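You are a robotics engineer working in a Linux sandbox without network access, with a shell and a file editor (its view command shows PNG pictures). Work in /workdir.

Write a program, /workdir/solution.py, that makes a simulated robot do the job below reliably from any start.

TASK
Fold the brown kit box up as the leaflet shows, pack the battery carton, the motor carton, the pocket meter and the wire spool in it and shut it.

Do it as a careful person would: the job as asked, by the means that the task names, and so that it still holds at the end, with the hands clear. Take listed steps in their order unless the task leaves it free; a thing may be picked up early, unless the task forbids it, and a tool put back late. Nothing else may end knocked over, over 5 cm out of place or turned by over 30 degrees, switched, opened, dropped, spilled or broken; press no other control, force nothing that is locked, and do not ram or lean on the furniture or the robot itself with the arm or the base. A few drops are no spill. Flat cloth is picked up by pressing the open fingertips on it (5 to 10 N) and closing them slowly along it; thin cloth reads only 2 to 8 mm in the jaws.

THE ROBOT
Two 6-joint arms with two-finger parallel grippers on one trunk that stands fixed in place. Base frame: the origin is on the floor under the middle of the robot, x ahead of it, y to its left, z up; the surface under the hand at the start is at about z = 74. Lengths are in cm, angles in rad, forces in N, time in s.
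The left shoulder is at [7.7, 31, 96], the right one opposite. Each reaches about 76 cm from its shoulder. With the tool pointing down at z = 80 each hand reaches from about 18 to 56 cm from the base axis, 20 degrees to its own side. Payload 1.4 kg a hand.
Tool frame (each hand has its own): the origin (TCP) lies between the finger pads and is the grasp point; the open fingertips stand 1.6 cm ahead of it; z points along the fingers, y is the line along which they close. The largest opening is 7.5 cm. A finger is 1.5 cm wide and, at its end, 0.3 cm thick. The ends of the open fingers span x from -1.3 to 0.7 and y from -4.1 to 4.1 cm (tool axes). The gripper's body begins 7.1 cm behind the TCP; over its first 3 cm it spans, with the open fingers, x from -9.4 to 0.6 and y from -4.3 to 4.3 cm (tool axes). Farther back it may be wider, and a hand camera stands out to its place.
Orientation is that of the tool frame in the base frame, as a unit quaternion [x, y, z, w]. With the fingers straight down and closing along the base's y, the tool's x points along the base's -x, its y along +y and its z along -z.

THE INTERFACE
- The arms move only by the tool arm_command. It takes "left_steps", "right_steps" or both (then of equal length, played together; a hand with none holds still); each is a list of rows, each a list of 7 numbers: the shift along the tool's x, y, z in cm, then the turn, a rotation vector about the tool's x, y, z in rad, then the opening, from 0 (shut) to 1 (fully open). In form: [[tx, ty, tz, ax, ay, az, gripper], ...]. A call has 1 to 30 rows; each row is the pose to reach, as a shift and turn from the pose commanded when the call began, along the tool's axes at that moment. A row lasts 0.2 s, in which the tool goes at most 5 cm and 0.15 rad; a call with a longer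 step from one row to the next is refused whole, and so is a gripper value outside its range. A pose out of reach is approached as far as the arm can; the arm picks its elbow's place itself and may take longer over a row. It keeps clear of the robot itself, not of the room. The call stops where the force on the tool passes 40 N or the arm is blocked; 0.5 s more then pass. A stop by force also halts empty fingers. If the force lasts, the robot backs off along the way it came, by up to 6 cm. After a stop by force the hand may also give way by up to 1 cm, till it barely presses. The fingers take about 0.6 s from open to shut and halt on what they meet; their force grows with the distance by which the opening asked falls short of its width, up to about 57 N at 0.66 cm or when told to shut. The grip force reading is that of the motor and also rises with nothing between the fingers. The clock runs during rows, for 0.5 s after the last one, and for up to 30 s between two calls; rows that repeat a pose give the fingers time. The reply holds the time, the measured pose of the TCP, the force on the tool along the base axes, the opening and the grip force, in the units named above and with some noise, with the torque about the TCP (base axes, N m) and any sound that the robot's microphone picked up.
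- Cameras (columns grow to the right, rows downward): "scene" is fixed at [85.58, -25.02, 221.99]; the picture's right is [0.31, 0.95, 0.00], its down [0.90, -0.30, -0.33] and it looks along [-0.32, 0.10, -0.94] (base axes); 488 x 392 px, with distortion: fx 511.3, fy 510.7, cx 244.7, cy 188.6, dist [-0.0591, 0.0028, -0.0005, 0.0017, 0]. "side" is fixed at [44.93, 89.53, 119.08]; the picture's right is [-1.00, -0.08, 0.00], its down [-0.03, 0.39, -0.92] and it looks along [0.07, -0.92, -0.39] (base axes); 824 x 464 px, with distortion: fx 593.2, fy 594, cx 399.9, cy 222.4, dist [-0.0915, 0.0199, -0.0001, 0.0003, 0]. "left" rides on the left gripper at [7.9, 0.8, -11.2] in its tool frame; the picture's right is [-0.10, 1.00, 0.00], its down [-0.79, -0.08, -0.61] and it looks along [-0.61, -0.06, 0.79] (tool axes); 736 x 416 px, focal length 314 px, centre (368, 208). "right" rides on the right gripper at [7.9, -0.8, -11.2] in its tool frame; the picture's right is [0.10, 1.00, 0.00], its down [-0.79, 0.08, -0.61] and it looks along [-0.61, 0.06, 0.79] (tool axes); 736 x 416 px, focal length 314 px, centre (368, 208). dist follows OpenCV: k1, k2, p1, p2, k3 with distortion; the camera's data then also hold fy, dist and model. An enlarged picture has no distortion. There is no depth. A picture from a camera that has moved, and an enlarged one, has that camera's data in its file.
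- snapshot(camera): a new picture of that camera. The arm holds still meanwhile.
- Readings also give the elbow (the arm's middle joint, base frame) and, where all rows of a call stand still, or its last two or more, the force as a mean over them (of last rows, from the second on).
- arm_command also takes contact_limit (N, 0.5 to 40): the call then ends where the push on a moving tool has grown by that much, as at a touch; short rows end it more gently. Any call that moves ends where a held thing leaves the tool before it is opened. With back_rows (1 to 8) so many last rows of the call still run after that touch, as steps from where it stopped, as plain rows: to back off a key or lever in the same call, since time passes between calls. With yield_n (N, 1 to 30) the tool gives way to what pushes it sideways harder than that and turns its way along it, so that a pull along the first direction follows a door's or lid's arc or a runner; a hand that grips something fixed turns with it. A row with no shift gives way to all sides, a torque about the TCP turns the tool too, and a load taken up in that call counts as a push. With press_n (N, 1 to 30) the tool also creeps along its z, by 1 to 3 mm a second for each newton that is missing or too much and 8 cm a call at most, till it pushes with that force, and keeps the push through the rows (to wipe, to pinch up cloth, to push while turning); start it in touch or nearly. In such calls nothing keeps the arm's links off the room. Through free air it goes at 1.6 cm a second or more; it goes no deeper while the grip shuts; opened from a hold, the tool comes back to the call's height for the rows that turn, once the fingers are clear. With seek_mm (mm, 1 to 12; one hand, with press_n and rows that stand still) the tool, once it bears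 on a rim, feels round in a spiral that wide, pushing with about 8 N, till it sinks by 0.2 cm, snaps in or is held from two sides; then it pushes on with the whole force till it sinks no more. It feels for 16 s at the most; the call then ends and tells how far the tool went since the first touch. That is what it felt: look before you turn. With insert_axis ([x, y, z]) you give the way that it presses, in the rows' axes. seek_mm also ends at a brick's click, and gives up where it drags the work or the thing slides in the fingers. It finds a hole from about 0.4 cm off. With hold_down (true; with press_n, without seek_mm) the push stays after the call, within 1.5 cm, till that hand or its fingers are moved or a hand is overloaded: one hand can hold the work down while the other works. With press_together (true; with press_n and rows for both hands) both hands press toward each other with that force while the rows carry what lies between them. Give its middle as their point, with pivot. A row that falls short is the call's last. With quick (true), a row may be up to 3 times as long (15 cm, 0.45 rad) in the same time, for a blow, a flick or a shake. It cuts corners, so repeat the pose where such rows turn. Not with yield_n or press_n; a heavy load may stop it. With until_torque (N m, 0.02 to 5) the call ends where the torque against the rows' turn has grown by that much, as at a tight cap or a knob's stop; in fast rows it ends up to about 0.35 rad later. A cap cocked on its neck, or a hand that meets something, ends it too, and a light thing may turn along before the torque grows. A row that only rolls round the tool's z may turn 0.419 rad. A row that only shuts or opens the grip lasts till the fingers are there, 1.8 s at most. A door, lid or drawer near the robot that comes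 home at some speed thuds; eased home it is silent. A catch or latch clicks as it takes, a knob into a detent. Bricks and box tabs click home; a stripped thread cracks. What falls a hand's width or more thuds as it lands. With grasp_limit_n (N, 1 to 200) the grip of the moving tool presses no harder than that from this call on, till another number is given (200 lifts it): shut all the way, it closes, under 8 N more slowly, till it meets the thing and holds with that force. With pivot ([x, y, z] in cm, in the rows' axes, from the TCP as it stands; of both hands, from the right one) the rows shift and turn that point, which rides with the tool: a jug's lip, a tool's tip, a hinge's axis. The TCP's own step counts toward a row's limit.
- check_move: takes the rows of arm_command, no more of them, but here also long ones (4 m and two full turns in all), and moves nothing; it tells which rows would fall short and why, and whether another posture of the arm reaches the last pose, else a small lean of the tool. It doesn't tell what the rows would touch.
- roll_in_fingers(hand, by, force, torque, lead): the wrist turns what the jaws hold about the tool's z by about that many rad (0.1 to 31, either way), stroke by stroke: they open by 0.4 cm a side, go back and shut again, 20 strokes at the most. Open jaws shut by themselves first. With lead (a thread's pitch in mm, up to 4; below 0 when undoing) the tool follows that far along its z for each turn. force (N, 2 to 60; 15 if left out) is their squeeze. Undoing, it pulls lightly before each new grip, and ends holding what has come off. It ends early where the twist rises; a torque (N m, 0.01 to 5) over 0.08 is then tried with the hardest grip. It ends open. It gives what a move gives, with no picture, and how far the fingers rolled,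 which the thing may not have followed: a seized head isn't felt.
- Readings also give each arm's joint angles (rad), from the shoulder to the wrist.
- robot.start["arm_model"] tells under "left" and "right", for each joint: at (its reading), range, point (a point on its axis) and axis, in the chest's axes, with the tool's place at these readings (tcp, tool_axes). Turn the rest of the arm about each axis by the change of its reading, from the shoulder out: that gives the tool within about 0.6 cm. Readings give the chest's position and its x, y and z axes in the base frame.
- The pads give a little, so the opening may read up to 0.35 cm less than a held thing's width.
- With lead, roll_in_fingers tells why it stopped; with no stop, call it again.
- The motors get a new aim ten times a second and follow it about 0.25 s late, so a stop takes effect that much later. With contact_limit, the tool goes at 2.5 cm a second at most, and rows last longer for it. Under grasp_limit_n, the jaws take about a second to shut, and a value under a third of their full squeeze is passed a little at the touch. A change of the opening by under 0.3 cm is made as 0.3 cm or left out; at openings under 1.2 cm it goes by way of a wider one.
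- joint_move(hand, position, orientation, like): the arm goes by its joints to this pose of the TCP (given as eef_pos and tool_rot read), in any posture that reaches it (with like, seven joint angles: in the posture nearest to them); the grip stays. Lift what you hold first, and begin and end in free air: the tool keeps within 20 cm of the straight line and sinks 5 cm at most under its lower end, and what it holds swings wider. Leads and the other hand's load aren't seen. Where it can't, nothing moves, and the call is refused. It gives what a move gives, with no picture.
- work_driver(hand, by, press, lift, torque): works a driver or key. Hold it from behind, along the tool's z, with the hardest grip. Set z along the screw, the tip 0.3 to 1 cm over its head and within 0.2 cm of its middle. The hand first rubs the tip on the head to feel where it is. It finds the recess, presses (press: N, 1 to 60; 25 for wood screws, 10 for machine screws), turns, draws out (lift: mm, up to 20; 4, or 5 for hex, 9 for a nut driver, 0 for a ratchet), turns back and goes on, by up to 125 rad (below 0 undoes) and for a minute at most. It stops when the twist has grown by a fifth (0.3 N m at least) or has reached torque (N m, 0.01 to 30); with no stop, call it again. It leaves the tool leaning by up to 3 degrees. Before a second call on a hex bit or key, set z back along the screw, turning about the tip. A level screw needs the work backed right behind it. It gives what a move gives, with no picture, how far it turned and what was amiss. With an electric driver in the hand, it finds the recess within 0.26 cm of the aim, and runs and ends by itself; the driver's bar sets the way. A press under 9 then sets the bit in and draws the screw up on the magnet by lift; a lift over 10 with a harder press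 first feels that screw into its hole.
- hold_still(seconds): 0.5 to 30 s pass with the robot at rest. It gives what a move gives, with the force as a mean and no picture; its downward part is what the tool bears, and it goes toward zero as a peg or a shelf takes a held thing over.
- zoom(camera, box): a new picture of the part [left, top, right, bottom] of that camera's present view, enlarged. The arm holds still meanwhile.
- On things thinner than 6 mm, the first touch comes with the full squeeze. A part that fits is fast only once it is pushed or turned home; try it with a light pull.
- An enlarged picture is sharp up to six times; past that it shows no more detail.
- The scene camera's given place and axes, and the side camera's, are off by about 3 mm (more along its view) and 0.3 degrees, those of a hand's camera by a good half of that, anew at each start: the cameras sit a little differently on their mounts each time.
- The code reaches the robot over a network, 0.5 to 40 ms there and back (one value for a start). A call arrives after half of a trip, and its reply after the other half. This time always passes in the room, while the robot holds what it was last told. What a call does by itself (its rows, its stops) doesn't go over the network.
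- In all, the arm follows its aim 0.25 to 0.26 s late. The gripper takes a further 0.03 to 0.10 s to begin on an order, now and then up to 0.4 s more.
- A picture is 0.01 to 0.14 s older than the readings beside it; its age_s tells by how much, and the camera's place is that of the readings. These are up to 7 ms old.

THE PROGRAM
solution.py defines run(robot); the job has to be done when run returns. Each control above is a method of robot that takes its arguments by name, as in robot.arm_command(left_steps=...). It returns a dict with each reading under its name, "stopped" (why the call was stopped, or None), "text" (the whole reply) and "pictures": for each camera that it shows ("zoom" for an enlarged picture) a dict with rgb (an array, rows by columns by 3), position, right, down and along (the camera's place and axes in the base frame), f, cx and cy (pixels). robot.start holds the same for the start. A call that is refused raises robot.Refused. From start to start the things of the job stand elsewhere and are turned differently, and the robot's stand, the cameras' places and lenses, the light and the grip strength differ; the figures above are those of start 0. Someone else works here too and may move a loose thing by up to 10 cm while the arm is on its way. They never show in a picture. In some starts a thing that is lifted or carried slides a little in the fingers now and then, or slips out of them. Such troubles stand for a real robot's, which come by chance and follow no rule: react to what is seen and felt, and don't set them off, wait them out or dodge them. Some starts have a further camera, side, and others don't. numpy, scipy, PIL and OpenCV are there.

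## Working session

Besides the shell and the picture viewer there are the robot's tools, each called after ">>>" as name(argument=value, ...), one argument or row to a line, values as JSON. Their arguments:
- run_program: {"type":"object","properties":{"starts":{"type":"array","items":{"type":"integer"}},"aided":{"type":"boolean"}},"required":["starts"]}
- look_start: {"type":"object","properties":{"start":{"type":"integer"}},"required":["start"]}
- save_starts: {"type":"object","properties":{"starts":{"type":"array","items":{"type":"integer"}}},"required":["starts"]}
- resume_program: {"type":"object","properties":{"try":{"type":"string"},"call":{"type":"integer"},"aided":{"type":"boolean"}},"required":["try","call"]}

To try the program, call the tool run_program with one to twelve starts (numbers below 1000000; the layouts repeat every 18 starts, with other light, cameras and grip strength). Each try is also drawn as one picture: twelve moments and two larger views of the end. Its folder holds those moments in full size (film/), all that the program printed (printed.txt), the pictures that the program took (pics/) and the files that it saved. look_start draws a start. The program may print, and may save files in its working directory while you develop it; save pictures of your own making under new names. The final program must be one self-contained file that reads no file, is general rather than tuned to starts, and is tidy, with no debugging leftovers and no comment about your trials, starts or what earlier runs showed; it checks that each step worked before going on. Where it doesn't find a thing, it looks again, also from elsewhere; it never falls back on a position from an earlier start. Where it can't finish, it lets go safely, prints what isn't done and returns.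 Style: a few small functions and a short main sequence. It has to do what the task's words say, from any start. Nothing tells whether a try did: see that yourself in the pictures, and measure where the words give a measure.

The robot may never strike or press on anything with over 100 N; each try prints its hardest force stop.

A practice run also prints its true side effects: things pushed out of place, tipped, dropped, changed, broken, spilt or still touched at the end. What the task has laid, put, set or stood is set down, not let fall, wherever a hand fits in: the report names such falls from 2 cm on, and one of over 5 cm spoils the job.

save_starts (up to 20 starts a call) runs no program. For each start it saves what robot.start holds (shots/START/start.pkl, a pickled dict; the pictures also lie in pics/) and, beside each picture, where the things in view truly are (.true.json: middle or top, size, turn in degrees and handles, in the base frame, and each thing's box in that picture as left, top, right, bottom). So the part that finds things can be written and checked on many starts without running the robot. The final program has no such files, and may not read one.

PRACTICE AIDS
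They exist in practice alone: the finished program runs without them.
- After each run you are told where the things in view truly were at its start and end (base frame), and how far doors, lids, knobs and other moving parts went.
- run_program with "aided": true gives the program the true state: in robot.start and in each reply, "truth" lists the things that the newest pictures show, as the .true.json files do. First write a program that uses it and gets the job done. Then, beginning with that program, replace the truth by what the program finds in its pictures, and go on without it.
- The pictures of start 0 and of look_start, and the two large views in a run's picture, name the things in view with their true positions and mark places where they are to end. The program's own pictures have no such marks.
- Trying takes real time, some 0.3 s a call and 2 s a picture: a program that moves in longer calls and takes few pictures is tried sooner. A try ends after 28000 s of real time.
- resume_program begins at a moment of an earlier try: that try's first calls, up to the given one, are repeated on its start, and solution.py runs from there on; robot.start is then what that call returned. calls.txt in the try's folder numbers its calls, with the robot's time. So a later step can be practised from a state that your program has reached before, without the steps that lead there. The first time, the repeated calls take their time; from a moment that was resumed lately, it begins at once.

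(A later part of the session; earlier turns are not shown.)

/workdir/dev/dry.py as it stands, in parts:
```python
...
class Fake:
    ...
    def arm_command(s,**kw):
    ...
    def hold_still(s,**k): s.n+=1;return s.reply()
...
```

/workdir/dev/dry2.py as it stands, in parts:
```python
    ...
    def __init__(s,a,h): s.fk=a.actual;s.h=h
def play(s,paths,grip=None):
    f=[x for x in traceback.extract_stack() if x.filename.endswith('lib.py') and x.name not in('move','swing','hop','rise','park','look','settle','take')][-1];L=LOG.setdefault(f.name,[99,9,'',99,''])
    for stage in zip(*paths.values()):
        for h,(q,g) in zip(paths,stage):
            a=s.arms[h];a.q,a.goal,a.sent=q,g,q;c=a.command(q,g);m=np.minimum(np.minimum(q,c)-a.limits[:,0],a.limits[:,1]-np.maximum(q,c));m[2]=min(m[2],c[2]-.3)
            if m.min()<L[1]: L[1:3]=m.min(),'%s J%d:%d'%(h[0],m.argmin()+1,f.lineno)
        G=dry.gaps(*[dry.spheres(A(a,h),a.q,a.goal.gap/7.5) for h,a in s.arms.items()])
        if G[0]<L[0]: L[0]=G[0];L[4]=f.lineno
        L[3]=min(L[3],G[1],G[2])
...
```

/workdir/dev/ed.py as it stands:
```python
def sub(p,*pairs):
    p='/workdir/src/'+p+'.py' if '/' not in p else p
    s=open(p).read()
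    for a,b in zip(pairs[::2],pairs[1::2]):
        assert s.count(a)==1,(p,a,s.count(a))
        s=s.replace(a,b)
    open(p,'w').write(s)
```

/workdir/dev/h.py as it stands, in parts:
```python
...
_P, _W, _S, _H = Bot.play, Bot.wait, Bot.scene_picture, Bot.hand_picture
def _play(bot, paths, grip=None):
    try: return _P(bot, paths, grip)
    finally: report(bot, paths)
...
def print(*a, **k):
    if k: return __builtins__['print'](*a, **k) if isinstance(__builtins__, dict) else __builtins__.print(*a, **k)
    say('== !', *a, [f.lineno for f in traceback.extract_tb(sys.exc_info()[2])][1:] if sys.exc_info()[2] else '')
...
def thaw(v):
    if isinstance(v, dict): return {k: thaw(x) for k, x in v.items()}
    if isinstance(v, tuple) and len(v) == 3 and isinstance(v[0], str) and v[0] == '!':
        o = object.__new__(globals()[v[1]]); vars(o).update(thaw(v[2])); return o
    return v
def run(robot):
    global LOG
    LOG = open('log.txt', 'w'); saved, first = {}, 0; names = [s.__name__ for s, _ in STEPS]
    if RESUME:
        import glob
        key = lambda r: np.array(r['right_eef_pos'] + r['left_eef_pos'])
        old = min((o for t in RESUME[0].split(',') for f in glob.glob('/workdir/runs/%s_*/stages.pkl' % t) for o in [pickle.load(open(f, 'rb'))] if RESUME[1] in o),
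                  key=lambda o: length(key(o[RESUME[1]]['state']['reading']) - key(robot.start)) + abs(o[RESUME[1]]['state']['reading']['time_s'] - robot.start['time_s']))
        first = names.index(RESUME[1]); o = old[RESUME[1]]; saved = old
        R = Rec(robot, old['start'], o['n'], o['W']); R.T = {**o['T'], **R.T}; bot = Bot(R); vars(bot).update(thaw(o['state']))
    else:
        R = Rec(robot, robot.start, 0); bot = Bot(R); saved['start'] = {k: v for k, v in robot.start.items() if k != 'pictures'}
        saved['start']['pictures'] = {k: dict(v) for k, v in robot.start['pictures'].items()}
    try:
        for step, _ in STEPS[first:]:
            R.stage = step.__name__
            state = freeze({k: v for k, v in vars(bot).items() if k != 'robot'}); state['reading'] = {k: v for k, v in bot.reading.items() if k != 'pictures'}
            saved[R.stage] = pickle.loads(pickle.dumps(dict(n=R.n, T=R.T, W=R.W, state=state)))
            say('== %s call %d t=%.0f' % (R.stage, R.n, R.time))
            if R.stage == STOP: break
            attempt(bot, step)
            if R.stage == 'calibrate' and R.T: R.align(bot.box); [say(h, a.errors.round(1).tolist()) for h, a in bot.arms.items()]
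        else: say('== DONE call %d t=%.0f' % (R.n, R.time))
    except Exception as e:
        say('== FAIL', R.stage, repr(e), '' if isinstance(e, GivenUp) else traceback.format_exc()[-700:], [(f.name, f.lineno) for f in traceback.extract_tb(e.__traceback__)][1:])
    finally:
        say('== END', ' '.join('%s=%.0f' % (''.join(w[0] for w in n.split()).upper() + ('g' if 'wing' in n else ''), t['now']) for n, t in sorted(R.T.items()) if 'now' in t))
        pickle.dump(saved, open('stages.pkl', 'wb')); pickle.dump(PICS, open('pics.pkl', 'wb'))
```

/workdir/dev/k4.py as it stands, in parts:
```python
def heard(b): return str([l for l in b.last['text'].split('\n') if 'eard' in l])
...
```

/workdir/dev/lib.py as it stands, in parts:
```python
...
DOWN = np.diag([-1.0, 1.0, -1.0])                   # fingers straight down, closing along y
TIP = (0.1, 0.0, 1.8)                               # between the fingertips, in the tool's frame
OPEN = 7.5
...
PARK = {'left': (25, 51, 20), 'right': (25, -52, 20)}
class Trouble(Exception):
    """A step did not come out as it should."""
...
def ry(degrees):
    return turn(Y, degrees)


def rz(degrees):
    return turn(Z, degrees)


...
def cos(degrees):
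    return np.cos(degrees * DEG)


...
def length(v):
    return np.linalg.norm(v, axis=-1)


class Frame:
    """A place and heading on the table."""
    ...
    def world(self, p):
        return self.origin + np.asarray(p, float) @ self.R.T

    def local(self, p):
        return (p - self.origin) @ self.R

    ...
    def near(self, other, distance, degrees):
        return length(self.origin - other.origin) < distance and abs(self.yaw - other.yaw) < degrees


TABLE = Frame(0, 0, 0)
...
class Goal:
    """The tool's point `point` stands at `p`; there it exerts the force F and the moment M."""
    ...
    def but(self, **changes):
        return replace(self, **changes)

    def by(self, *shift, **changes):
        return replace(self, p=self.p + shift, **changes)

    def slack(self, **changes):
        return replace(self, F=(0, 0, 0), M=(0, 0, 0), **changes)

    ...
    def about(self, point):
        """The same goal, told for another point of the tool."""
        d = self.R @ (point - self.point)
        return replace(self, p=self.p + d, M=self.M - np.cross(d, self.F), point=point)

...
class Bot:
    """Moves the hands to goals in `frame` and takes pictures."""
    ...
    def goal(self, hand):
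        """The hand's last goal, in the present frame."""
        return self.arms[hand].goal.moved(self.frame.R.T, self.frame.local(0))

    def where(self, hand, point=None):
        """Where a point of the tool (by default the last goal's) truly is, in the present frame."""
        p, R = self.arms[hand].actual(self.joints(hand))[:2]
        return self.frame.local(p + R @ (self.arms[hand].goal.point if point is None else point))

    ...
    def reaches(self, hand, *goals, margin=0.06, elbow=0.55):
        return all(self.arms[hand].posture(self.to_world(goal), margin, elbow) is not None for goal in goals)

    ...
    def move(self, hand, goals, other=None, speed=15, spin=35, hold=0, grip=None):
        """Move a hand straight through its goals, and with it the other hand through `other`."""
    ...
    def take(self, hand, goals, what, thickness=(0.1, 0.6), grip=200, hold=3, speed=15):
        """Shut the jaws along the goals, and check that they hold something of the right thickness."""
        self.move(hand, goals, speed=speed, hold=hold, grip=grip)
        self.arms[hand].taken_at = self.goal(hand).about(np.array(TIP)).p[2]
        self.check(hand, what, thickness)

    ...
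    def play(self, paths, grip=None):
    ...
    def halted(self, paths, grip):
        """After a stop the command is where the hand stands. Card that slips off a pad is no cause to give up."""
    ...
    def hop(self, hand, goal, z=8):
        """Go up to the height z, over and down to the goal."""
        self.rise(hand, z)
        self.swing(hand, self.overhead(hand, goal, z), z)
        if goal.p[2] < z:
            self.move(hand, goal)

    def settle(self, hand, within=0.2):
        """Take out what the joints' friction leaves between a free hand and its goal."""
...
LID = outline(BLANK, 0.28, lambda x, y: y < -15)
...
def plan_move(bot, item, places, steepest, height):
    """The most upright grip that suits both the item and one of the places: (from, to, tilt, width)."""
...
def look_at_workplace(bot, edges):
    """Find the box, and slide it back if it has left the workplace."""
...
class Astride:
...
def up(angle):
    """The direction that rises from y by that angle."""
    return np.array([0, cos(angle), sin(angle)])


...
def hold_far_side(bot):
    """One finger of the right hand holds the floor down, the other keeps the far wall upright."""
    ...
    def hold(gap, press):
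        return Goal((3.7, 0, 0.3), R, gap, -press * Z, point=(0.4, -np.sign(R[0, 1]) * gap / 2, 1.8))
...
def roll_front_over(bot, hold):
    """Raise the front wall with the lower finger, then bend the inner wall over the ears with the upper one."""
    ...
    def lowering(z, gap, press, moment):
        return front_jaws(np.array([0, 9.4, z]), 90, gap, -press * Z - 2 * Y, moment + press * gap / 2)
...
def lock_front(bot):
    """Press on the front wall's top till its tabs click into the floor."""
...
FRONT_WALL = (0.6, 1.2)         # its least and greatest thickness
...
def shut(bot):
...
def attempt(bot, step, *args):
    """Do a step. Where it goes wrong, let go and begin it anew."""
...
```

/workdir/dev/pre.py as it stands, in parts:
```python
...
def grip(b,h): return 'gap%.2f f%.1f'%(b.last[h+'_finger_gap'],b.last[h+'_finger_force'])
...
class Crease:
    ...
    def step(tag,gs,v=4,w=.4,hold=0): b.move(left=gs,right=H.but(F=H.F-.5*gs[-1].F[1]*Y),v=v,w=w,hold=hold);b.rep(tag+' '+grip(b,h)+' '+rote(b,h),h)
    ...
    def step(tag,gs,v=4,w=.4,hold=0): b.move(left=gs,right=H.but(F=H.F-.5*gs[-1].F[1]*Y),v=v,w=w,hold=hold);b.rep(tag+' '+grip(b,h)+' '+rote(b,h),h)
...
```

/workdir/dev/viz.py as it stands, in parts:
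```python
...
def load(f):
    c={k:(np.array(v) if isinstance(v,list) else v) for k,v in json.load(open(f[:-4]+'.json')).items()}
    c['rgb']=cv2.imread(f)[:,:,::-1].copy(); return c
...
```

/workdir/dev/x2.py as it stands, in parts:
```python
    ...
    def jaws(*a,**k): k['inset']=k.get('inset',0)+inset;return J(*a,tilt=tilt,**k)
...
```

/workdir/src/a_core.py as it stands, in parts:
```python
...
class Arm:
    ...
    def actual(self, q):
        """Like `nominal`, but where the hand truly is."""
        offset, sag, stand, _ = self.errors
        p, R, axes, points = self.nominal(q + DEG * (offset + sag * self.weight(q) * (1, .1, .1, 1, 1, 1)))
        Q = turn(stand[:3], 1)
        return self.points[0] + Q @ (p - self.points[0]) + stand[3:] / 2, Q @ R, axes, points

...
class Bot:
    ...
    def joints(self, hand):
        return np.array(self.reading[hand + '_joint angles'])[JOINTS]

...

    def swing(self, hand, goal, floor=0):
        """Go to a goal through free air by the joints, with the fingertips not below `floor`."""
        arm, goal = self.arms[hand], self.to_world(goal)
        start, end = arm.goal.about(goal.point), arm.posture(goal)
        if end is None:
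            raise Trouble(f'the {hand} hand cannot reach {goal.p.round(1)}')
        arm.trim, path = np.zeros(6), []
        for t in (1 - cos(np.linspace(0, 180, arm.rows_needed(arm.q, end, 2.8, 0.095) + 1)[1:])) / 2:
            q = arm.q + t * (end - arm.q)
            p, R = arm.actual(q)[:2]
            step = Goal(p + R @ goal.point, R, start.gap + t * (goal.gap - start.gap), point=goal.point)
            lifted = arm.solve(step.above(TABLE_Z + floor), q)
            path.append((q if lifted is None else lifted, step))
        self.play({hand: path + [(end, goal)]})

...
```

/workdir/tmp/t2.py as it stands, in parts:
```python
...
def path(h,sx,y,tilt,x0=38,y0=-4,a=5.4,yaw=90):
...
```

```bash
cd /workdir; for s in 21 20; do n=$(grep -n "== ! clear_table" runs/093_start$s/log.txt | head -1 | cut -d: -f1); sed -n "$((n-9)),$((n+4))p" runs/093_start$s/log.txt | sed -E "s/^(#[0-9]+) [a-z_<>]+\./\1 /" | cut -c1-200; echo; done
```

```text
#151 carry:919  |l g5.38 54.7,29.9,4.7 e-0.3,-0.1,-0.4 F7,0,-1
#152 find_items:797  |l g5.38 54.7,29.9,9.0 e-0.2,-0.1,0.0 F-15,-1,-2
#153 find_items:797  |l g5.38 25.2,51.3,20.2 e0.2,0.3,0.2 F4,4,2
#155 move_item:879  |l g7.41 55.7,16.2,7.8 e0.2,-0.1,0.2 F-3,1,0
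#156 hand_picture:386 wait 
#158 grasp:896  |l g7.41 56.0,16.1,4.2 e0.2,-0.1,0.3 F-8,1,1
#159 grasp:897  |l g7.41 55.6,16.4,3.2 e-0.3,0.2,-0.8 F-2,-0,-1
#160 grasp:897  |l g7.41 56.0,16.2,4.2 e0.1,-0.1,0.2 F8,-1,-1
#161 grasp:898  |l g7.41 56.1,16.2,2.0 e0.2,-0.1,0.8 F-4,2,0
== ! clear_table: a finger came down on the pocket meter [955, 866, 890, 900]
#162 let_go:377  |r g7.49 25.0,-52.0,19.8 e0.0,0.0,-0.2 F-2,2,-2
#163 let_go:377  |r g7.49 25.0,-52.0,19.9 e0.0,0.0,-0.1 F-0,1,-2
#164 let_go:377  |r g7.49 24.9,-52.0,23.8 e-0.1,0.0,-0.2 F-2,1,-1
#165 let_go:380  |r g7.49 25.0,-52.3,20.0 e0.0,-0.3,0.0 F0,-0,0

#128 hand_picture:386 wait 
#130 grasp:896  |l g7.45 38.2,27.3,4.1 e0.2,0.1,0.2 F0,-0,2
#131 grasp:897  |l g7.45 38.0,27.2,4.0 e0.0,-0.1,0.0 F-1,-0,1
#132 grasp:898  |l g7.45 38.0,27.2,0.9 e0.0,0.0,-0.2 F-2,0,3
#133 grasp:901  |l g5.19 37.7,27.1,0.8 e-0.3,-0.1,-0.3 F1,0,-0
#134 go:907  |l g5.23 37.6,27.2,3.6 e-0.4,0.0,-0.5 F-0,0,-2
#135 !! ['stopped in row 1 (left hand): the held thing left the tool; the commanded pose is now the measured one'] stopped in row 1 (left hand): the held thing left the tool; the commanded pose is now
#136 go:907  |l g0.31 40.9,29.8,4.2 e-0.1,-0.2,0.0 F6,-0,-1
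#136 go:907  |l g0.31 40.9,29.8,4.2 e-0.1,-0.2,0.0 F6,-0,-1
== ! clear_table: the battery carton is not in the jaws [955, 866, 891, 916, 908, 286]
#137 let_go:377  |r g7.49 24.9,-52.0,19.8 e-0.1,0.0,-0.2 F0,0,0
#138 let_go:377  |r g7.49 24.9,-52.0,19.8 e-0.1,0.0,-0.2 F2,-1,-1
#139 let_go:377  |r g7.49 24.9,-52.0,23.7 e-0.1,0.0,-0.3 F-2,2,-2
#140 let_go:380  |r g7.49 24.9,-52.1,20.1 e-0.1,-0.1,0.1 F1,-1,0
```

```bash
cd /workdir; cat dev/ed.py; cat > tmp/e1.py <<'E'
import sys;sys.path.insert(0,'/workdir/dev')
from ed import sub
sub('a_core',
"    def play(self, paths, grip=None):","    def play(self, paths, grip=None, jolts=1):",
"return self.halted(paths, grip)","return self.halted(paths, grip, jolts)",
'''    def halted(self, paths, grip):
        """After a stop the command is where the hand stands. Card that slips off a pad is no cause to give up."""''',
'''    def halted(self, paths, grip, jolts):
        """After a stop the command is where the hand stands. Go on if only card slid off a pad or a pad jolted."""''',
'''        if 'left the tool' not in stop:
            raise Trouble(stop)
''','''        jolted = 'force on the tool' in stop and all(length(path[-1][1].p - self.arms[h].goal.p) < 9 for h, path in paths.items())
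        if not ('left the tool' in stop or jolted and jolts):
            raise Trouble(stop)
''',
"for h, path in paths.items()}, grip)\n\n    def swing","for h, path in paths.items()}, grip, jolts - jolted)\n\n    def swing",
'''    def park(self, *hands):
        frame, self.frame = self.frame, TABLE
        for hand in hands or self.arms:
            if length(self.goal(hand).about(np.array(TIP)).p - PARK[hand]) > 1:
''','''    def parked(self, hand):
        return length(self.arms[hand].goal.about(np.array(TIP)).p - TABLE.world(PARK[hand])) < 1

    def park(self, *hands):
        frame, self.frame = self.frame, TABLE
        for hand in hands or self.arms:
            if not self.parked(hand):
''',
'''        for goals in ([here], [free, free], [free.by(*-4 * free.R[:, 2])]):
''','''        for goals in () if self.parked(hand) else ([here], [free, free], [free.by(*-4 * free.R[:, 2])]):
''')
sub('d_items',
"bot.reaches('left', grip, grip.by(0, 0, height), elbow=0.75))","bot.reaches('left', grip, grip.by(0, 0, height), elbow=0.75 if -grip.R[2, 2] > cos(48) else 0.45))",
"    bot.move('left', wide, speed=5)\n    if bot.where('left')[2] > wide.p[2] + 0.8:","    bot.move('left', wide.but(F=-1.2 * Z), speed=5)\n    if bot.where('left')[2] > wide.p[2] + 0.9:")
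sub('e_fold',
"for x in range(39, 34, -1):","for x in range(41, 34, -1):",
"box.near(bot.workplace, 2.5, 7)","box.near(bot.workplace, 1.8, 7)",
"        shift = box.local(bot.workplace.origin)\n        if far_side","        shift = box.local(TABLE.world((min(bot.workplace.x, 39), bot.workplace.y, 0)))\n        if far_side",
"jaws(45, 4, 0), margin=0.1):","jaws(45, 4, 0), margin=0.1, elbow=0.8):",
"    bot.hop(h, jaws(8, 7, 0, inset=1.3).by(0, 0, 1.5), 7)\n","    bot.hop(h, jaws(8, 7, 0, inset=1.3).by(0, 0, 1.5), 7)\n    bot.settle(h, 0.5)\n",
"held = jaws(-12, 0.3, 0, 0, 0)","held = jaws(-3, 0.3, 0, 0, 0)",
'''    shut = lowering(0.45, 1, 0, 0).but(gap=0)
    thickness = bot.move('left', shut, hold=4, grip=200)
    bot.move('left', shut.but(F=-2 * Y - 2 * Z), hold=6, grip=10)
    bot.move('left', Goal((1, 8.5, 1), DOWN, 3.75), grip=200)
    bot.move('left', [Goal((1, 8.5, 8), DOWN, 3.75), Goal((1, 13.5, 8), DOWN, 3.75)], hold.slack(gap=6))
    if not 0.6 < thickness < 1.3:
        raise Trouble('the inner wall did not fold down')
''','''    bot.take('left', lowering(0.45, 1, 0, 0).but(gap=0), 'the doubled front wall', FRONT_WALL, hold=4)
''',
'''    look_at_workplace(bot, LID)
    for x in (0, 4.7, -4.7):
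        top = Goal((x, 8.6, 5.1), rz(-90) @ DOWN)
        bot.hop('left', top.by(0, 0, 1), 7)
        for press in (10, 20, 27):
            bot.move('left', top.but(F=-press * Z), speed=3, hold=2)
        bot.move('left', [top, top.by(0, 0, 2)])
        if bot.heard.count('click') >= 2:
            bot.walls_up = True
            return
    raise Trouble('the tabs did not click')
''','''    astride = Goal((0, bot.where('left', TIP)[1], 1), DOWN, 3.75)
    top = Goal(astride.p + (0, -0.2, 4.1), rz(35) @ DOWN)
    bot.move('left', [astride.by(1, 0, 0), astride.by(1, 0, 5.8)])
    for x in (0, 2, -3):
        bot.move('left', top.by(x, 0, 1.6), hold=2)
        bot.settle('left')
        for press in (10, 20, 27):
            bot.move('left', top.by(x, 0, 0, F=-press * Z), speed=3, hold=2)
            if bot.heard.count('click') >= 2 and press > 10:
                bot.walls_up = True
                return bot.move('left', [top.by(x, 0, 0), top.by(x, 0, 3)], bot.goal('right').slack(gap=OPEN))
        bot.move('left', [top.by(x, 0, 0), top.by(x, 0, 1.6)])
    raise Trouble('the tabs did not click')
''',
"    roll_front_over(bot, hold_far_side(bot))","    roll_front_over(bot, hold_far_side(bot))\n    lock_front(bot)",
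"FRONT_HINGE = np.array([0, 9.15, 0.14])\n","FRONT_HINGE = np.array([0, 9.15, 0.14])\nFRONT_WALL = (0.6, 1.2)         # its least and greatest thickness when it is doubled\n")
sub('f_lid',"FRONT_WALL = (0.6, 1.2)         # its least and greatest thickness\n","")
sub('g_main',"         (fold_front, 'fold the front wall'),\n         (lock_front, 'lock the front wall'),\n","         (fold_front, 'fold and lock the front wall'),\n")
E
python3 tmp/e1.py; sed -i 's/def _play(bot, paths, grip=None):/def _play(bot, paths, grip=None, jolts=1):/; s/try: return _P(bot, paths, grip)/try: return _P(bot, paths, grip, jolts)/' dev/h.py; sed -i 's/def play(s,paths,grip=None)/def play(s,paths,grip=None,jolts=1)/' dev/dry2.py; ./B final; python3 dev/dry2.py fold_far_side raise_lid 35 38 41; python3 - <<'E'
import sys,pickle;sys.path.insert(0,'/workdir/dev')
from lib import *
o=pickle.load(open('/workdir/runs/093_start18/stages.pkl','rb'))
exec(open('/workdir/dev/h.py').read().split('def freeze')[1].join(['def freeze','']).split('def run')[0])
class R: pass
r=R();r.start=o['start'];bot=Bot(r);vars(bot).update(thaw(o['clear_table']['state']));bot.frame=TABLE
it=bot.items['pocket meter'];print(it.frame.x,it.frame.y,it.frame.yaw)
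p=plan_move(bot,it,[Frame(x,30,0) for x in (55,48,41,34)],50,3);print(p and (p[1].x,p[2:]))
E
```

```text
def sub(p,*pairs):
    p='/workdir/src/'+p+'.py' if '/' not in p else p
    s=open(p).read()
    for a,b in zip(pairs[::2],pairs[1::2]):
        assert s.count(a)==1,(p,a,s.count(a))
        s=s.replace(a,b)
    open(p,'w').write(s)
35.0 raise_side plate1.0; pinch_side plate0.4; crease_near_side plate2.4; fold_ear plate0.4; roll_front_over arm1.0:1211 ; raise_lid lim0.09 r J4:1300 
38.0 roll_front_over arm1.0:1211 ; raise_lid lim0.09 r J4:1300 
41.0 raise_side lim0.10 r J6:1065 ; pinch_side lim0.12 r J6:1038 ; leave_side lim0.07 r J6:1070 ; look_at_workplace lim0.07 r J6:981 ; roll_front_over arm1.0:1211 ; raise_lid lim0.09 r J4:1300 
69.25 8.0 84
(48, (-50, 6.2))
```

```bash
cd /workdir; cat > solution.py <<'E'
def run(robot):
    def show(t, r): print(t, r['stopped'], r['right_eef_pos'], r['right_contact_force'], r['left_eef_pos'], r['left_contact_force'])
    r = robot.arm_command(right_steps=[[0,0,min(k,24),0,0,0,1] for k in range(1,29)]); show('press', r)
    r = robot.arm_command(left_steps=[[-k*0.3,-k*0.6,k,0,0,0,1] for k in range(1,21)]); show('left', r)
    r = robot.arm_command(left_steps=[[0,0,k*0.5,0,0,0,1] for k in range(1,31)]); show('left', r)
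    r = robot.hold_still(seconds=1); show('wait', r)
    r = robot.arm_command(right_steps=[[0,0,-k,0,0,0,1] for k in range(1,11)]); show('right up 10', r)
E
```

```text
(no output)
```

>>> run_program(
  starts=[0],
)

```text
start 0: the program ran to its end; ended at 19 s after 5 calls; force stops 1, the hardest at 44 N; side effects: none; picture: runs/094_start0/film.png
truly, at the start (base frame, cm): brown kit box middle [41.7, -27.0, 74.1], turned -170.0 degrees; battery carton middle [42.9, 27.7, 74.8], turned 105.0 degrees; brown kit box inside top [41.7, -27.2, 74.3], turned -170.0 degrees; motor carton middle [42.5, 6.3, 75.1], turned 75.0 degrees; pocket meter middle [68.8, 7.2, 75.0], turned -96.0 degrees; wire spool middle [46.1, 16.0, 75.0], turned -116.0 degrees; brown kit box front wall middle [39.8, -15.6, 74.1], turned to -0.0 degrees (shut 90.0, open 0.0); brown kit box wall top middle [39.3, -12.9, 74.1], turned to -0.0 degrees (shut 90.0, open 0.0); brown kit box right front ear middle [28.9, -17.3, 74.1], turned to -0.0 degrees (shut 90.0, open 0.0); brown kit box inner wall middle [38.9, -10.2, 74.1], turned to 0.0 degrees (shut 90.0, open 0.0); brown kit box right side middle [30.8, -28.9, 74.1], turned to 0.0 degrees (shut 90.0, open 0.0); brown kit box left front ear middle [50.6, -13.6, 74.1], turned to -0.0 degrees (shut 90.0, open 0.0); brown kit box left side middle [52.6, -25.2, 74.1], turned to 0.0 degrees (shut 90.0, open 0.0); brown kit box back wall middle [43.7, -38.4, 74.1], turned to -0.0 degrees (shut 90.0, open 0.0); brown kit box right back ear middle [32.8, -40.2, 74.1], turned to 0.0 degrees (shut 90.0, open 0.0); brown kit box left back ear middle [54.5, -36.5, 74.1], turned to 0.0 degrees (shut 90.0, open 0.0)
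truly, at the end (base frame, cm): brown kit box middle [41.7, -27.0, 74.1], turned -170.0 degrees; battery carton middle [42.9, 27.7, 74.8], turned 105.0 degrees; brown kit box inside top [41.7, -27.2, 74.3], turned -170.0 degrees; motor carton middle [42.5, 6.3, 75.1], turned 75.0 degrees; pocket meter middle [68.8, 7.2, 75.0], turned -96.0 degrees; wire spool middle [46.1, 16.0, 75.0], turned -116.0 degrees; brown kit box front wall middle [39.8, -15.6, 74.2], turned to 0.0 degrees (shut 90.0, open 0.0); brown kit box wall top middle [39.3, -12.9, 74.2], turned to -0.0 degrees (shut 90.0, open 0.0); brown kit box right front ear middle [28.8, -17.3, 74.2], turned to 0.0 degrees (shut 90.0, open 0.0); brown kit box inner wall middle [38.9, -10.3, 74.2], turned to -0.0 degrees (shut 90.0, open 0.0); brown kit box right side middle [30.8, -28.9, 74.2], turned to 0.0 degrees (shut 90.0, open 0.0); brown kit box left front ear middle [50.6, -13.6, 74.2], turned to 0.0 degrees (shut 90.0, open 0.0); brown kit box left side middle [52.6, -25.2, 74.2], turned to 0.0 degrees (shut 90.0, open 0.0); brown kit box back wall middle [43.7, -38.4, 74.2], turned to 0.0 degrees (shut 90.0, open 0.0); brown kit box right back ear middle [32.8, -40.2, 74.2], turned to 0.0 degrees (shut 90.0, open 0.0); brown kit box left back ear middle [54.5, -36.5, 74.2], turned to 0.0 degrees (shut 90.0, open 0.0)
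truly, parts that move: brown kit box front wall turns from 90 (shut) to 0 (open) degrees: -0 at the start, -0 to -0 on the way, 0 at the end; brown kit box wall top turns from 90 (shut) to 0 (open) degrees: -0 at the start, -0 to -0 on the way, -0 at the end; brown kit box right front ear turns from 90 (shut) to 0 (open) degrees: -0 at the start, -0 to -0 on the way, 0 at the end; brown kit box inner wall turns from 90 (shut) to 0 (open) degrees: 0 at the start, 0 to 0 on the way, -0 at the end; brown kit box right side turns from 90 (shut) to 0 (open) degrees: 0 at the start, 0 to 0 on the way, 0 at the end; brown kit box left front ear turns from 90 (shut) to 0 (open) degrees: -0 at the start, -0 to -0 on the way, 0 at the end; brown kit box left side turns from 90 (shut) to 0 (open) degrees: 0 at the start, 0 to 0 on the way, 0 at the end; brown kit box back wall turns from 90 (shut) to 0 (open) degrees: -0 at the start, -0 to -0 on the way, 0 at the end
press None [35.83, -16.69, 75.54] [-2.5, -0.5, 27.1] [27.47, 45.01, 98.04] [-1.4, 1.1, -0.3]
left None [35.84, -16.69, 75.54] [-0.8, -0.4, 25.7] [33.59, 33.07, 78.09] [-1.0, -0.2, 0.9]
left stopped in row 17 (left hand): the force on the tool passed its limit at 44 N (the readings are from after the stop); the commanded pose is now the measured one [35.55, -16.81, 75.99] [1.2, 1.3, 1.3] [33.08, 32.98, 75.59] [-0.8, -0.2, 1.1]
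wait None [36.0, -16.62, 75.9] [1.0, 0.1, 1.1] [33.3, 33.02, 75.53] [-0.5, -0.9, 4.2]
right up 10 None [35.88, -16.73, 85.24] [-1.0, -0.1, -0.5] [33.3, 33.02, 75.52] [-1.1, -0.4, 3.6]
```

```bash
cd /workdir; python3 - <<'E'
import re
p='/workdir/src/a_core.py';s=open(p).read()
a=s.index("    def halted(");b=s.index("    def swing(")
s=s[:a]+'''    def halted(self, paths, jolts):
        """After a stop both commands are where the hands stand. Go on if only card slid off a pad, or a pad jolted."""
        stop, rows = self.reading['stopped'] or 'a pose was out of reach', max(map(len, paths.values()))
        paths = {h: paths.get(h, [(arm.q, arm.goal)] * rows) for h, arm in self.arms.items()}
        for h, arm in self.arms.items():
            arm.q = arm.sent = self.joints(h)
            arm.goal = Goal(*arm.actual(arm.q)[:2], arm.goal.gap, point=(0, 0, 0))
        jolted = 'force on the tool' in stop and all(length(paths[h][-1][1].p - self.arms[h].goal.p) < 9 for h in paths)
        if not ('left the tool' in stop or jolted and jolts):
            raise Trouble(stop)
        behind = sum(length(np.array([q for q, _ in path]) - self.arms[h].q) for h, path in paths.items())
        self.play({h: path[behind.argmin():] + path[-1:] for h, path in paths.items()}, None, jolts - jolted)

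'''+s[b:]
s=s.replace("return self.halted(paths, grip, jolts)","return self.halted(paths, jolts)")
open(p,'w').write(s)
E
./B none 093 fold_front
```

```text
093_start18 None
093_start27 None
093_start28 317
093_start19 297
093_start20 371
093_start21 None
```

>>> resume_program(
  try="093_start19",
  call=297,
  aided=true,
)

```text
start 19: the program ran to its end; ended at 957 s after 196 calls; force stops 1, the hardest at 40 N; side effects: none; picture: runs/095_start19/film.png
truly, at the start (base frame, cm): brown kit box middle [32.0, -14.7, 74.1], turned 169.0 degrees; battery carton middle [28.2, 15.5, 74.8], turned -8.0 degrees; brown kit box inside top [31.9, -14.9, 74.3], turned 169.0 degrees; motor carton middle [30.6, 25.7, 75.1], turned 96.0 degrees; pocket meter middle [40.6, 16.7, 75.0], turned -72.0 degrees; wire spool middle [44.7, 36.9, 75.0], turned 178.0 degrees; brown kit box right front ear middle [23.4, -1.0, 74.1], turned to -0.0 degrees (shut 90.0, open 0.0); brown kit box front wall middle [34.2, -3.3, 74.1], turned to -0.0 degrees (shut 90.0, open 0.0); brown kit box wall top middle [34.8, -0.7, 74.1], turned to -0.0 degrees (shut 90.0, open 0.0); brown kit box inner wall middle [35.3, 2.0, 74.1], turned to 0.0 degrees (shut 90.0, open 0.0); brown kit box right side middle [21.1, -12.5, 74.1], turned to 0.0 degrees (shut 90.0, open 0.0); brown kit box left front ear middle [45.1, -5.4, 74.1], turned to -0.0 degrees (shut 90.0, open 0.0); brown kit box left side middle [42.8, -16.9, 74.1], turned to 0.0 degrees (shut 90.0, open 0.0); brown kit box right back ear middle [18.9, -23.8, 74.1], turned to 0.0 degrees (shut 90.0, open 0.0); brown kit box back wall middle [29.7, -26.1, 74.1], turned to -0.0 degrees (shut 90.0, open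 0.0); brown kit box left back ear middle [40.5, -28.2, 74.1], turned to 0.0 degrees (shut 90.0, open 0.0)
truly, at the end (base frame, cm): brown kit box middle [34.0, -6.8, 74.1], turned 176.0 degrees; battery carton middle [40.8, 29.9, 74.8], turned 0.0 degrees; brown kit box inside top [34.0, -7.0, 74.3], turned 176.0 degrees; motor carton middle [47.8, 30.1, 75.1], turned 180.0 degrees; pocket meter middle [33.8, 30.2, 75.0], turned 0.0 degrees; wire spool middle [44.7, 36.9, 75.0], turned 178.0 degrees; brown kit box left side middle [43.4, -7.5, 76.4], turned to 70.2 degrees (shut 90.0, open 0.0); brown kit box left back ear middle [40.2, -16.2, 77.3], turned to 89.4 degrees (shut 90.0, open 0.0); brown kit box back wall middle [33.1, -18.4, 74.2], turned to 0.0 degrees (shut 90.0, open 0.0); brown kit box left front ear middle [41.3, 1.7, 77.4], turned to 85.9 degrees (shut 90.0, open 0.0); brown kit box right back ear middle [27.2, -15.5, 76.7], turned to 83.3 degrees (shut 90.0, open 0.0); brown kit box right side middle [25.2, -6.2, 76.6], turned to 85.9 degrees (shut 90.0, open 0.0); brown kit box front wall middle [34.8, 4.5, 75.1], turned to 23.2 degrees (shut 90.0, open 0.0); brown kit box inner wall middle [34.9, 5.5, 78.5], turned to 65.6 degrees (shut 90.0, open 0.0); brown kit box right front ear middle [28.7, 2.6, 76.8], turned to 85.6 degrees (shut 90.0, open 0.0); brown kit box wall top middle [35.0, 6.9, 76.4], turned to 41.4 degrees (shut 90.0, open 0.0)
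truly, parts that move: brown kit box right front ear turns from 90 (shut) to 0 (open) degrees: -0 at the start, -26.5 to 150.5 on the way, 85.6 at the end; brown kit box front wall turns from 90 (shut) to 0 (open) degrees: -0 at the start, -0 to 90.6 on the way, 23.2 at the end; brown kit box wall top turns from 90 (shut) to 0 (open) degrees: -0 at the start, -0.1 to 78.4 on the way, 41.4 at the end; brown kit box inner wall turns from 90 (shut) to 0 (open) degrees: 0 at the start, -0.1 to 112.9 on the way, 65.6 at the end; brown kit box right side turns from 90 (shut) to 0 (open) degrees: 0 at the start, 0 to 145.7 on the way, 85.9 at the end; brown kit box left front ear turns from 90 (shut) to 0 (open) degrees: -0 at the start, -0 to 152 on the way, 85.9 at the end; brown kit box left side turns from 90 (shut) to 0 (open) degrees: 0 at the start, 0 to 121 on the way, 70.2 at the end; brown kit box right back ear turns from 90 (shut) to 0 (open) degrees: 0 at the start, -26.5 to 162.1 on the way, 83.3 at the end
```

```bash
cd /workdir; ./V 095 "==|!!|lock_front" 190 50
```

```text
--- 095_start19
== fold_front call 297 t=617
#328 !!  row 4 (left hand): the held thing left the tool
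#331 lock_front:1219 FW=51 IW=58 LFE=86 RFE=86 WT=42 B-0.3,-0.4,0.0 y0 t0 |l g3.70 1.1,8.1,6.7 e0.1,-0.2,-0.1 F-1,0,-1
#332 lock_front:1221 FW=48 IW=62 WT=44 B-0.3,-0.4,0.0 y0 t0 |l g0.00 0.2,7.8,6.5 e0.2,-0.3,-0.2 F1,0,-1
#333 lock_front:1222  B-0.3,-0.4,0.0 y0 t0 |l g0.00 0.0,8.1,6.7 e0.0,0.0,0.0 F2,-1,0
#334 lock_front:1224 FW=39 IW=76 LFE=90 LS=90 RFE=89 RS=90 WT=50 B-0.3,-0.4,0.0 y0 t0 |l g0.00 0.0,8.3,5.0 e0.0,0.1,-0.1 F1,0,9
#335 lock_front:1224  B-0.3,-0.4,0.0 y0 t0 |l g0.00 0.0,8.3,4.8 e0.0,0.2,-0.3 F-1,0,19
#336 lock_front:1224  B-0.3,-0.4,0.0 y0 t0 |l g0.00 -0.2,8.5,4.6 e-0.2,0.4,-0.5 F0,0,24
#337 lock_front:1228 FW=43 IW=64 LFE=87 LS=87 RFE=86 RS=86 WT=46 B-0.3,-0.4,0.0 y0 t0 |l g0.00 -0.1,8.3,6.4 e-0.1,0.2,-0.3 F6,-5,-1
#338 lock_front:1221 IW=58 WT=42 B-0.3,-0.4,0.0 y0 t0 |l g0.00 1.8,7.9,7.0 e-0.2,-0.2,0.3 F6,-3,-1
#339 lock_front:1222  B-0.3,-0.4,0.0 y0 t0 |l g0.00 2.0,8.2,6.7 e0.0,0.1,0.0 F-2,1,-0
#340 lock_front:1224 FW=14 IW=85 LS=91 WT=53 B-0.3,-0.4,0.0 y0 t0 |l g0.00 1.7,8.9,3.2 e-0.3,0.8,-1.9 F0,1,4
#341 lock_front:1224 FW=0 IW=98 LFE=89 LS=87 B-0.3,-0.4,0.0 y0 t0 |l g0.00 1.2,9.1,1.3 e-0.8,1.0,-3.8 F-2,-2,6
#342 lock_front:1224 IW=112 LFE=99 WT=56 B-0.3,-0.4,0.0 y0 t0 |l g0.00 1.2,8.6,0.1 e-0.8,0.5,-5.0 F1,-6,8
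#343 lock_front:1228 FW=19 IW=62 LFE=86 WT=42 B-0.3,-0.4,0.0 y0 t0 |l g0.00 2.0,8.4,6.3 e0.0,0.3,-0.4 F-4,3,-1
#344 lock_front:1221  B-0.3,-0.4,0.0 y0 t0 |l g0.00 -3.0,8.4,6.3 e0.0,0.2,-0.4 F2,-2,-1
#345 lock_front:1222  B-0.3,-0.4,0.0 y0 t0 |l g0.00 -2.9,8.2,6.6 e0.1,0.1,-0.1 F1,-1,-1
#346 lock_front:1224 FW=15 RFE=76 B-0.3,-0.4,0.0 y0 t0 |l g0.00 -3.3,9.4,2.9 e-0.3,1.3,-2.2 F0,-1,0
#347 lock_front:1224 FW=2 IW=53 RFE=56 WT=34 B-0.3,-0.4,0.0 y0 t0 |l g0.00 -4.1,11.1,0.4 e-1.1,3.0,-4.7 F-4,3,1
#348 lock_front:1224  B-0.3,-0.4,0.0 y0 t0 |l g0.00 -4.0,11.2,0.3 e-1.0,3.1,-4.8 F0,-1,8
#349 lock_front:1228 FW=14 RFE=68 B-0.3,-0.4,0.0 y0 t0 |l g0.00 -2.9,8.2,6.6 e0.1,0.1,-0.1 F3,-3,-1
== ! fold_front: the tabs did not click [1236, 1229]
== ! fold_front: the doubled front wall is not in the jaws [1235, 1212, 282, 286]
#397 !! ['right hand out of reach, approached as far as the arm can: row 2 (row 2: the arm would meet the other arm; short by 1.1 cm and 0.0 rad)'] None
#398 !! ['right hand out of reach, approached as far as the arm can: row 2 (row 2: the arm would meet the other arm; short by 2.3 cm and 0.0 rad)'] None
#399 !! ['right hand out of reach, approached as far as the arm can: row 2 (row 2: the arm would meet the other arm; short by 2.3 cm and 0.0 rad)'] None
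#420 !!  row 7 (left hand): the force on the tool passed its limit at 40 N (the readings are from after the stop)
== ! fold_front: the doubled front wall is not in the jaws [1235, 1212, 282, 286]
#445 !! ['right hand out of reach, approached as far as the arm can: row 2 (row 2: the arm would meet the other arm; short by 2.0 cm and 0.0 rad)'] None
#446 !! ['right hand out of reach, approached as far as the arm can: row 2 (row 2: the arm would meet the other arm; short by 2.6 cm and 0.0 rad)'] None
#447 !! ['right hand out of reach, approached as far as the arm can: row 2 (row 2: the arm would meet the other arm; short by 2.5 cm and 0.0 rad)'] None
== ! fold_front: the doubled front wall is not in the jaws [1235, 1212, 282, 286]
#486 !! ['right hand out of reach, approached as far as the arm can: row 2 (row 2: the arm would meet the other arm; short by 2.1 cm and 0.0 rad)'] None
#487 !! ['right hand out of reach, approached as far as the arm can: row 2 (row 2: the arm would meet the other arm; short by 2.2 cm and 0.0 rad)'] None
#488 !! ['right hand out of reach, approached as far as the arm can: row 2 (row 2: the arm would meet the other arm; short by 2.4 cm and 0.0 rad)'] None
== FAIL fold_front GivenUp()  [('attempt', 1485)]
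== END BW=0 FW=23 IW=66 LBE=89 LFE=86 LLWg=0 LS=70 L=0 LF=0 RBE=83 RFE=86 RLWg=0 RS=86 WT=41
```

```bash
cd /workdir; cat > tmp/e2.py <<'E'
import sys;sys.path.insert(0,'/workdir/dev')
from ed import sub
sub('e_fold',
"lowering(0.45, 1, 0, 0).but(gap=0), 'the doubled front wall', FRONT_WALL, hold=4)","lowering(1, 1, 0, 0).but(gap=0), 'the doubled front wall', FRONT_WALL, hold=4, speed=2)",
'''    astride = Goal(''','''    held = bot.goal('left').but(p=bot.where('left'))
    bot.move('left', held, hold=4, grip=8)
    for press in (10, 20, 28):
        bot.move('left', held.but(F=-press * Z), hold=2)
    bot.move('left', held, hold=2)
    astride = Goal(''',
"astride.by(1, 0, 5.8)])","astride.by(1, 0, 5.8)], grip=200)")
E
python3 tmp/e2.py; ./B raise_lid 093 fold_front >/dev/null; sed -i 's/for _ in range(4):\n        try/XX/' solution.py; python3 - <<'E'
p='/workdir/dev/h.py';s=open(p).read()
if 'ONCE' not in s:
    s=s.replace("            attempt(bot, step)\n","            step(bot) if ONCE else attempt(bot, step)\n")
    open(p,'w').write(s)
p='/workdir/B';s=open(p).read()
if 'ONCE' not in s:
    s=s.replace("s+='\\nSTOP=%r","s+='\\nONCE=%r'%bool(os.environ.get('ONCE'))+'\\nSTOP=%r");open(p,'w').write(s)
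E
ONCE=1 ./B raise_lid 093 fold_front >/dev/null; grep -n "^ONCE" solution.py
```

```text
1503:ONCE=True
```

>>> resume_program(
  try="093_start19",
  call=297,
  aided=true,
)

```text
start 19: the program ran to its end; ended at 696 s after 44 calls; force stops 0; side effects: kit box is still touched; picture: runs/096_start19/film.png
truly, at the start (base frame, cm): brown kit box middle [32.0, -14.7, 74.1], turned 169.0 degrees; battery carton middle [28.2, 15.5, 74.8], turned -8.0 degrees; brown kit box inside top [31.9, -14.9, 74.3], turned 169.0 degrees; motor carton middle [30.6, 25.7, 75.1], turned 96.0 degrees; pocket meter middle [40.6, 16.7, 75.0], turned -72.0 degrees; wire spool middle [44.7, 36.9, 75.0], turned 178.0 degrees; brown kit box right front ear middle [23.4, -1.0, 74.1], turned to -0.0 degrees (shut 90.0, open 0.0); brown kit box front wall middle [34.2, -3.3, 74.1], turned to -0.0 degrees (shut 90.0, open 0.0); brown kit box wall top middle [34.8, -0.7, 74.1], turned to -0.0 degrees (shut 90.0, open 0.0); brown kit box inner wall middle [35.3, 2.0, 74.1], turned to 0.0 degrees (shut 90.0, open 0.0); brown kit box right side middle [21.1, -12.5, 74.1], turned to 0.0 degrees (shut 90.0, open 0.0); brown kit box left front ear middle [45.1, -5.4, 74.1], turned to -0.0 degrees (shut 90.0, open 0.0); brown kit box left side middle [42.8, -16.9, 74.1], turned to 0.0 degrees (shut 90.0, open 0.0); brown kit box right back ear middle [18.9, -23.8, 74.1], turned to 0.0 degrees (shut 90.0, open 0.0); brown kit box back wall middle [29.7, -26.1, 74.1], turned to -0.0 degrees (shut 90.0, open 0.0); brown kit box left back ear middle [40.5, -28.2, 74.1], turned to 0.0 degrees (shut 90.0, open 0.0)
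truly, at the end (base frame, cm): brown kit box middle [37.3, -8.7, 74.1], turned 180.0 degrees; battery carton middle [40.8, 29.9, 74.8], turned 0.0 degrees; brown kit box inside top [37.3, -8.9, 74.3], turned 180.0 degrees; motor carton middle [47.8, 30.1, 75.1], turned 180.0 degrees; pocket meter middle [33.8, 30.2, 75.0], turned 0.0 degrees; wire spool middle [44.7, 36.9, 75.0], turned 178.0 degrees; brown kit box left side middle [46.0, -8.8, 76.6], turned to 88.9 degrees (shut 90.0, open 0.0); brown kit box wall top middle [37.3, 0.1, 79.0], turned to 83.7 degrees (shut 90.0, open 0.0); brown kit box inner wall middle [37.3, -0.3, 76.7], turned to 95.4 degrees (shut 90.0, open 0.0); brown kit box front wall middle [37.3, 0.4, 76.6], turned to 89.4 degrees (shut 90.0, open 0.0); brown kit box left back ear middle [43.2, -17.6, 76.6], turned to 89.8 degrees (shut 90.0, open 0.0); brown kit box left front ear middle [43.1, 0.1, 76.6], turned to 89.6 degrees (shut 90.0, open 0.0); brown kit box right front ear middle [31.5, 0.1, 76.6], turned to 89.6 degrees (shut 90.0, open 0.0); brown kit box back wall middle [37.2, -20.3, 74.1], turned to 0.0 degrees (shut 90.0, open 0.0); brown kit box right side middle [28.6, -8.7, 76.6], turned to 88.9 degrees (shut 90.0, open 0.0); brown kit box right back ear middle [31.2, -17.4, 76.6], turned to 92.2 degrees (shut 90.0, open 0.0)
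truly, parts that move: brown kit box right front ear turns from 90 (shut) to 0 (open) degrees: -0 at the start, -0 to 94.2 on the way, 89.6 at the end; brown kit box front wall turns from 90 (shut) to 0 (open) degrees: -0 at the start, -0 to 90.6 on the way, 89.4 at the end; brown kit box wall top turns from 90 (shut) to 0 (open) degrees: -0 at the start, -0 to 97.5 on the way, 83.7 at the end; brown kit box inner wall turns from 90 (shut) to 0 (open) degrees: 0 at the start, -0.1 to 110.7 on the way, 95.4 at the end; brown kit box right side turns from 90 (shut) to 0 (open) degrees: 0 at the start, 0 to 90.1 on the way, 88.9 at the end; brown kit box left front ear turns from 90 (shut) to 0 (open) degrees: -0 at the start, -0 to 90.1 on the way, 89.6 at the end; brown kit box left side turns from 90 (shut) to 0 (open) degrees: 0 at the start, 0 to 90.5 on the way, 88.9 at the end; brown kit box right back ear turns from 90 (shut) to 0 (open) degrees: 0 at the start, 0 to 92.3 on the way, 92.2 at the end
```

```bash
cd /workdir; ./V 096 "==|^#3(2[6-9]|[34])" 130 24
```

```text
--- 096_start19
== fold_front call 297 t=617
#326 roll_front_o:1211 IW=47 B-0.1,-0.6,0.0 y0 t0 |l g3.63 0.9,8.8,0.1 e-0.1,-0.6,-1.9 F-1,2,6 |r g5.18 3.5,-0.4,0.3 e-0.2,-0.4,0.
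#327 roll_front_o:1211  B-0.1,-0.6,0.0 y0 t0 |l g3.90 0.7,9.0,-0.1 e-0.3,-0.4,-0.4 F-1,1,16 |r g5.18 3.5,-0.3,0.3 e-0.2,-0.3,0.0 F
#328 !!  row 4 (left hand): the held thing left the tool
#329 roll_front_o:1211 IW=83 LS=88 WT=79 B-0.3,-0.4,0.0 y0 t0 |l g2.34 0.7,8.8,0.2 e-0.3,-0.6,-0.2 F-2,3,0 |r g5.14 3.6,-0.3,0.2 e
#329 roll_front_o:1211  B-0.3,-0.4,0.0 y0 t0 |l g2.34 0.7,8.8,0.2 e-0.3,-0.6,-0.2 F-2,3,0 |r g5.14 3.6,-0.3,0.2 e-0.1,-0.3,-0.1 F1
#330 roll_front_o:1212 IW=111 WT=69 B-0.3,-0.5,0.0 y0 t0 |l g0.83 0.8,8.9,0.3 e-0.2,-0.5,-0.7 F2,-2,-4
#331 lock_front:1218  B-0.3,-0.5,0.0 y0 t0 |l g0.91 0.8,8.7,0.3 e-0.1,-0.1,0.0 F1,1,-1
#332 lock_front:1220 IW=109 WT=71 B-0.3,-0.5,0.0 y0 t0 |l g0.91 0.8,9.0,0.2 e0.0,0.1,-0.2 F1,-1,7
#333 lock_front:1220  B-0.3,-0.5,0.0 y0 t0 |l g0.91 0.7,9.0,0.0 e-0.1,0.1,-0.3 F-1,3,18
#334 lock_front:1220  B-0.3,-0.5,0.0 y0 t0 |l g0.91 0.6,9.0,-0.1 e-0.2,0.1,-0.5 F2,-2,25
#335 lock_front:1221  B-0.3,-0.5,0.0 y0 t0 |l g0.91 0.7,8.7,0.2 e-0.1,-0.1,-0.1 F0,3,0
#336 lock_front:1224 IW=105 WT=74 B-0.3,-0.5,0.0 y0 t0 |l g3.71 1.1,8.5,6.6 e0.1,0.3,-0.2 F1,-2,-3
#337 lock_front:1226  B-0.3,-0.5,0.0 y0 t0 |l g0.00 -0.1,8.1,6.5 e-0.1,0.1,-0.2 F3,-2,-0
#338 lock_front:1227  B-0.3,-0.5,0.0 y0 t0 |l g0.00 -0.1,8.0,6.7 e-0.1,-0.1,0.0 F-3,4,-0
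#339 !! ['heard: click, click'] None
#339 lock_front:1229 IW=98 WT=82 B-0.3,-0.5,0.0 y0 t0 |l g0.00 -0.2,8.6,5.0 e-0.2,0.6,-0.1 F-1,0,9
#340 lock_front:1229 WT=83 B-0.3,-0.5,0.0 y0 t0 |l g0.00 -0.2,8.7,4.9 e-0.2,0.6,-0.2 F-2,1,18
#341 lock_front:1232 IW=95 B-0.3,-0.4,0.0 y0 t0 |l g0.00 0.1,8.1,7.9 e0.1,0.1,-0.2 F-4,3,-2 |r g7.49 4.9,-0.1,0.8 e1.2,-0.1,0.5 F1
== raise_lid call 341 t=696
== END BW=0 FW=89 IW=95 LBE=90 LFE=90 LLWg=0 LS=89 L=0 LF=0 RBE=92 RFE=90 RLWg=0 RS=89 WT=84
```

```bash
cd /workdir; cat > tmp/e2.py <<'E'
import sys;sys.path.insert(0,'/workdir/dev')
from ed import sub
sub('e_fold',
"lowering(1, 1, 0, 0).but(gap=0), 'the doubled front wall', FRONT_WALL, hold=4, speed=2)","lowering(0.45, 1, 0, 0).but(gap=0), 'the doubled front wall', FRONT_WALL, hold=4)",
'''    for press in (10, 20, 28):
        bot.move('left', held.but(F=-press * Z), hold=2)
    bot.move('left', held, hold=2)
''','''    for angle in (10, -10, 10, -10, 10, -10, 0):
        bot.move('left', held.but(R=ry(angle) @ held.R, F=4 * Z))
    for press in (10, 20, 28):
        bot.move('left', held.but(F=-press * Z), hold=2)
    bot.move('left', held, hold=2)
''',
"for press in (10, 20, 27):\n            bot.move('left', top","for press in (2, 10, 20, 27):\n            bot.move('left', top")
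E
python3 tmp/e2.py; ONCE=1 ./B raise_lid 093 fold_front >/dev/null
```

```text
(no output)
```

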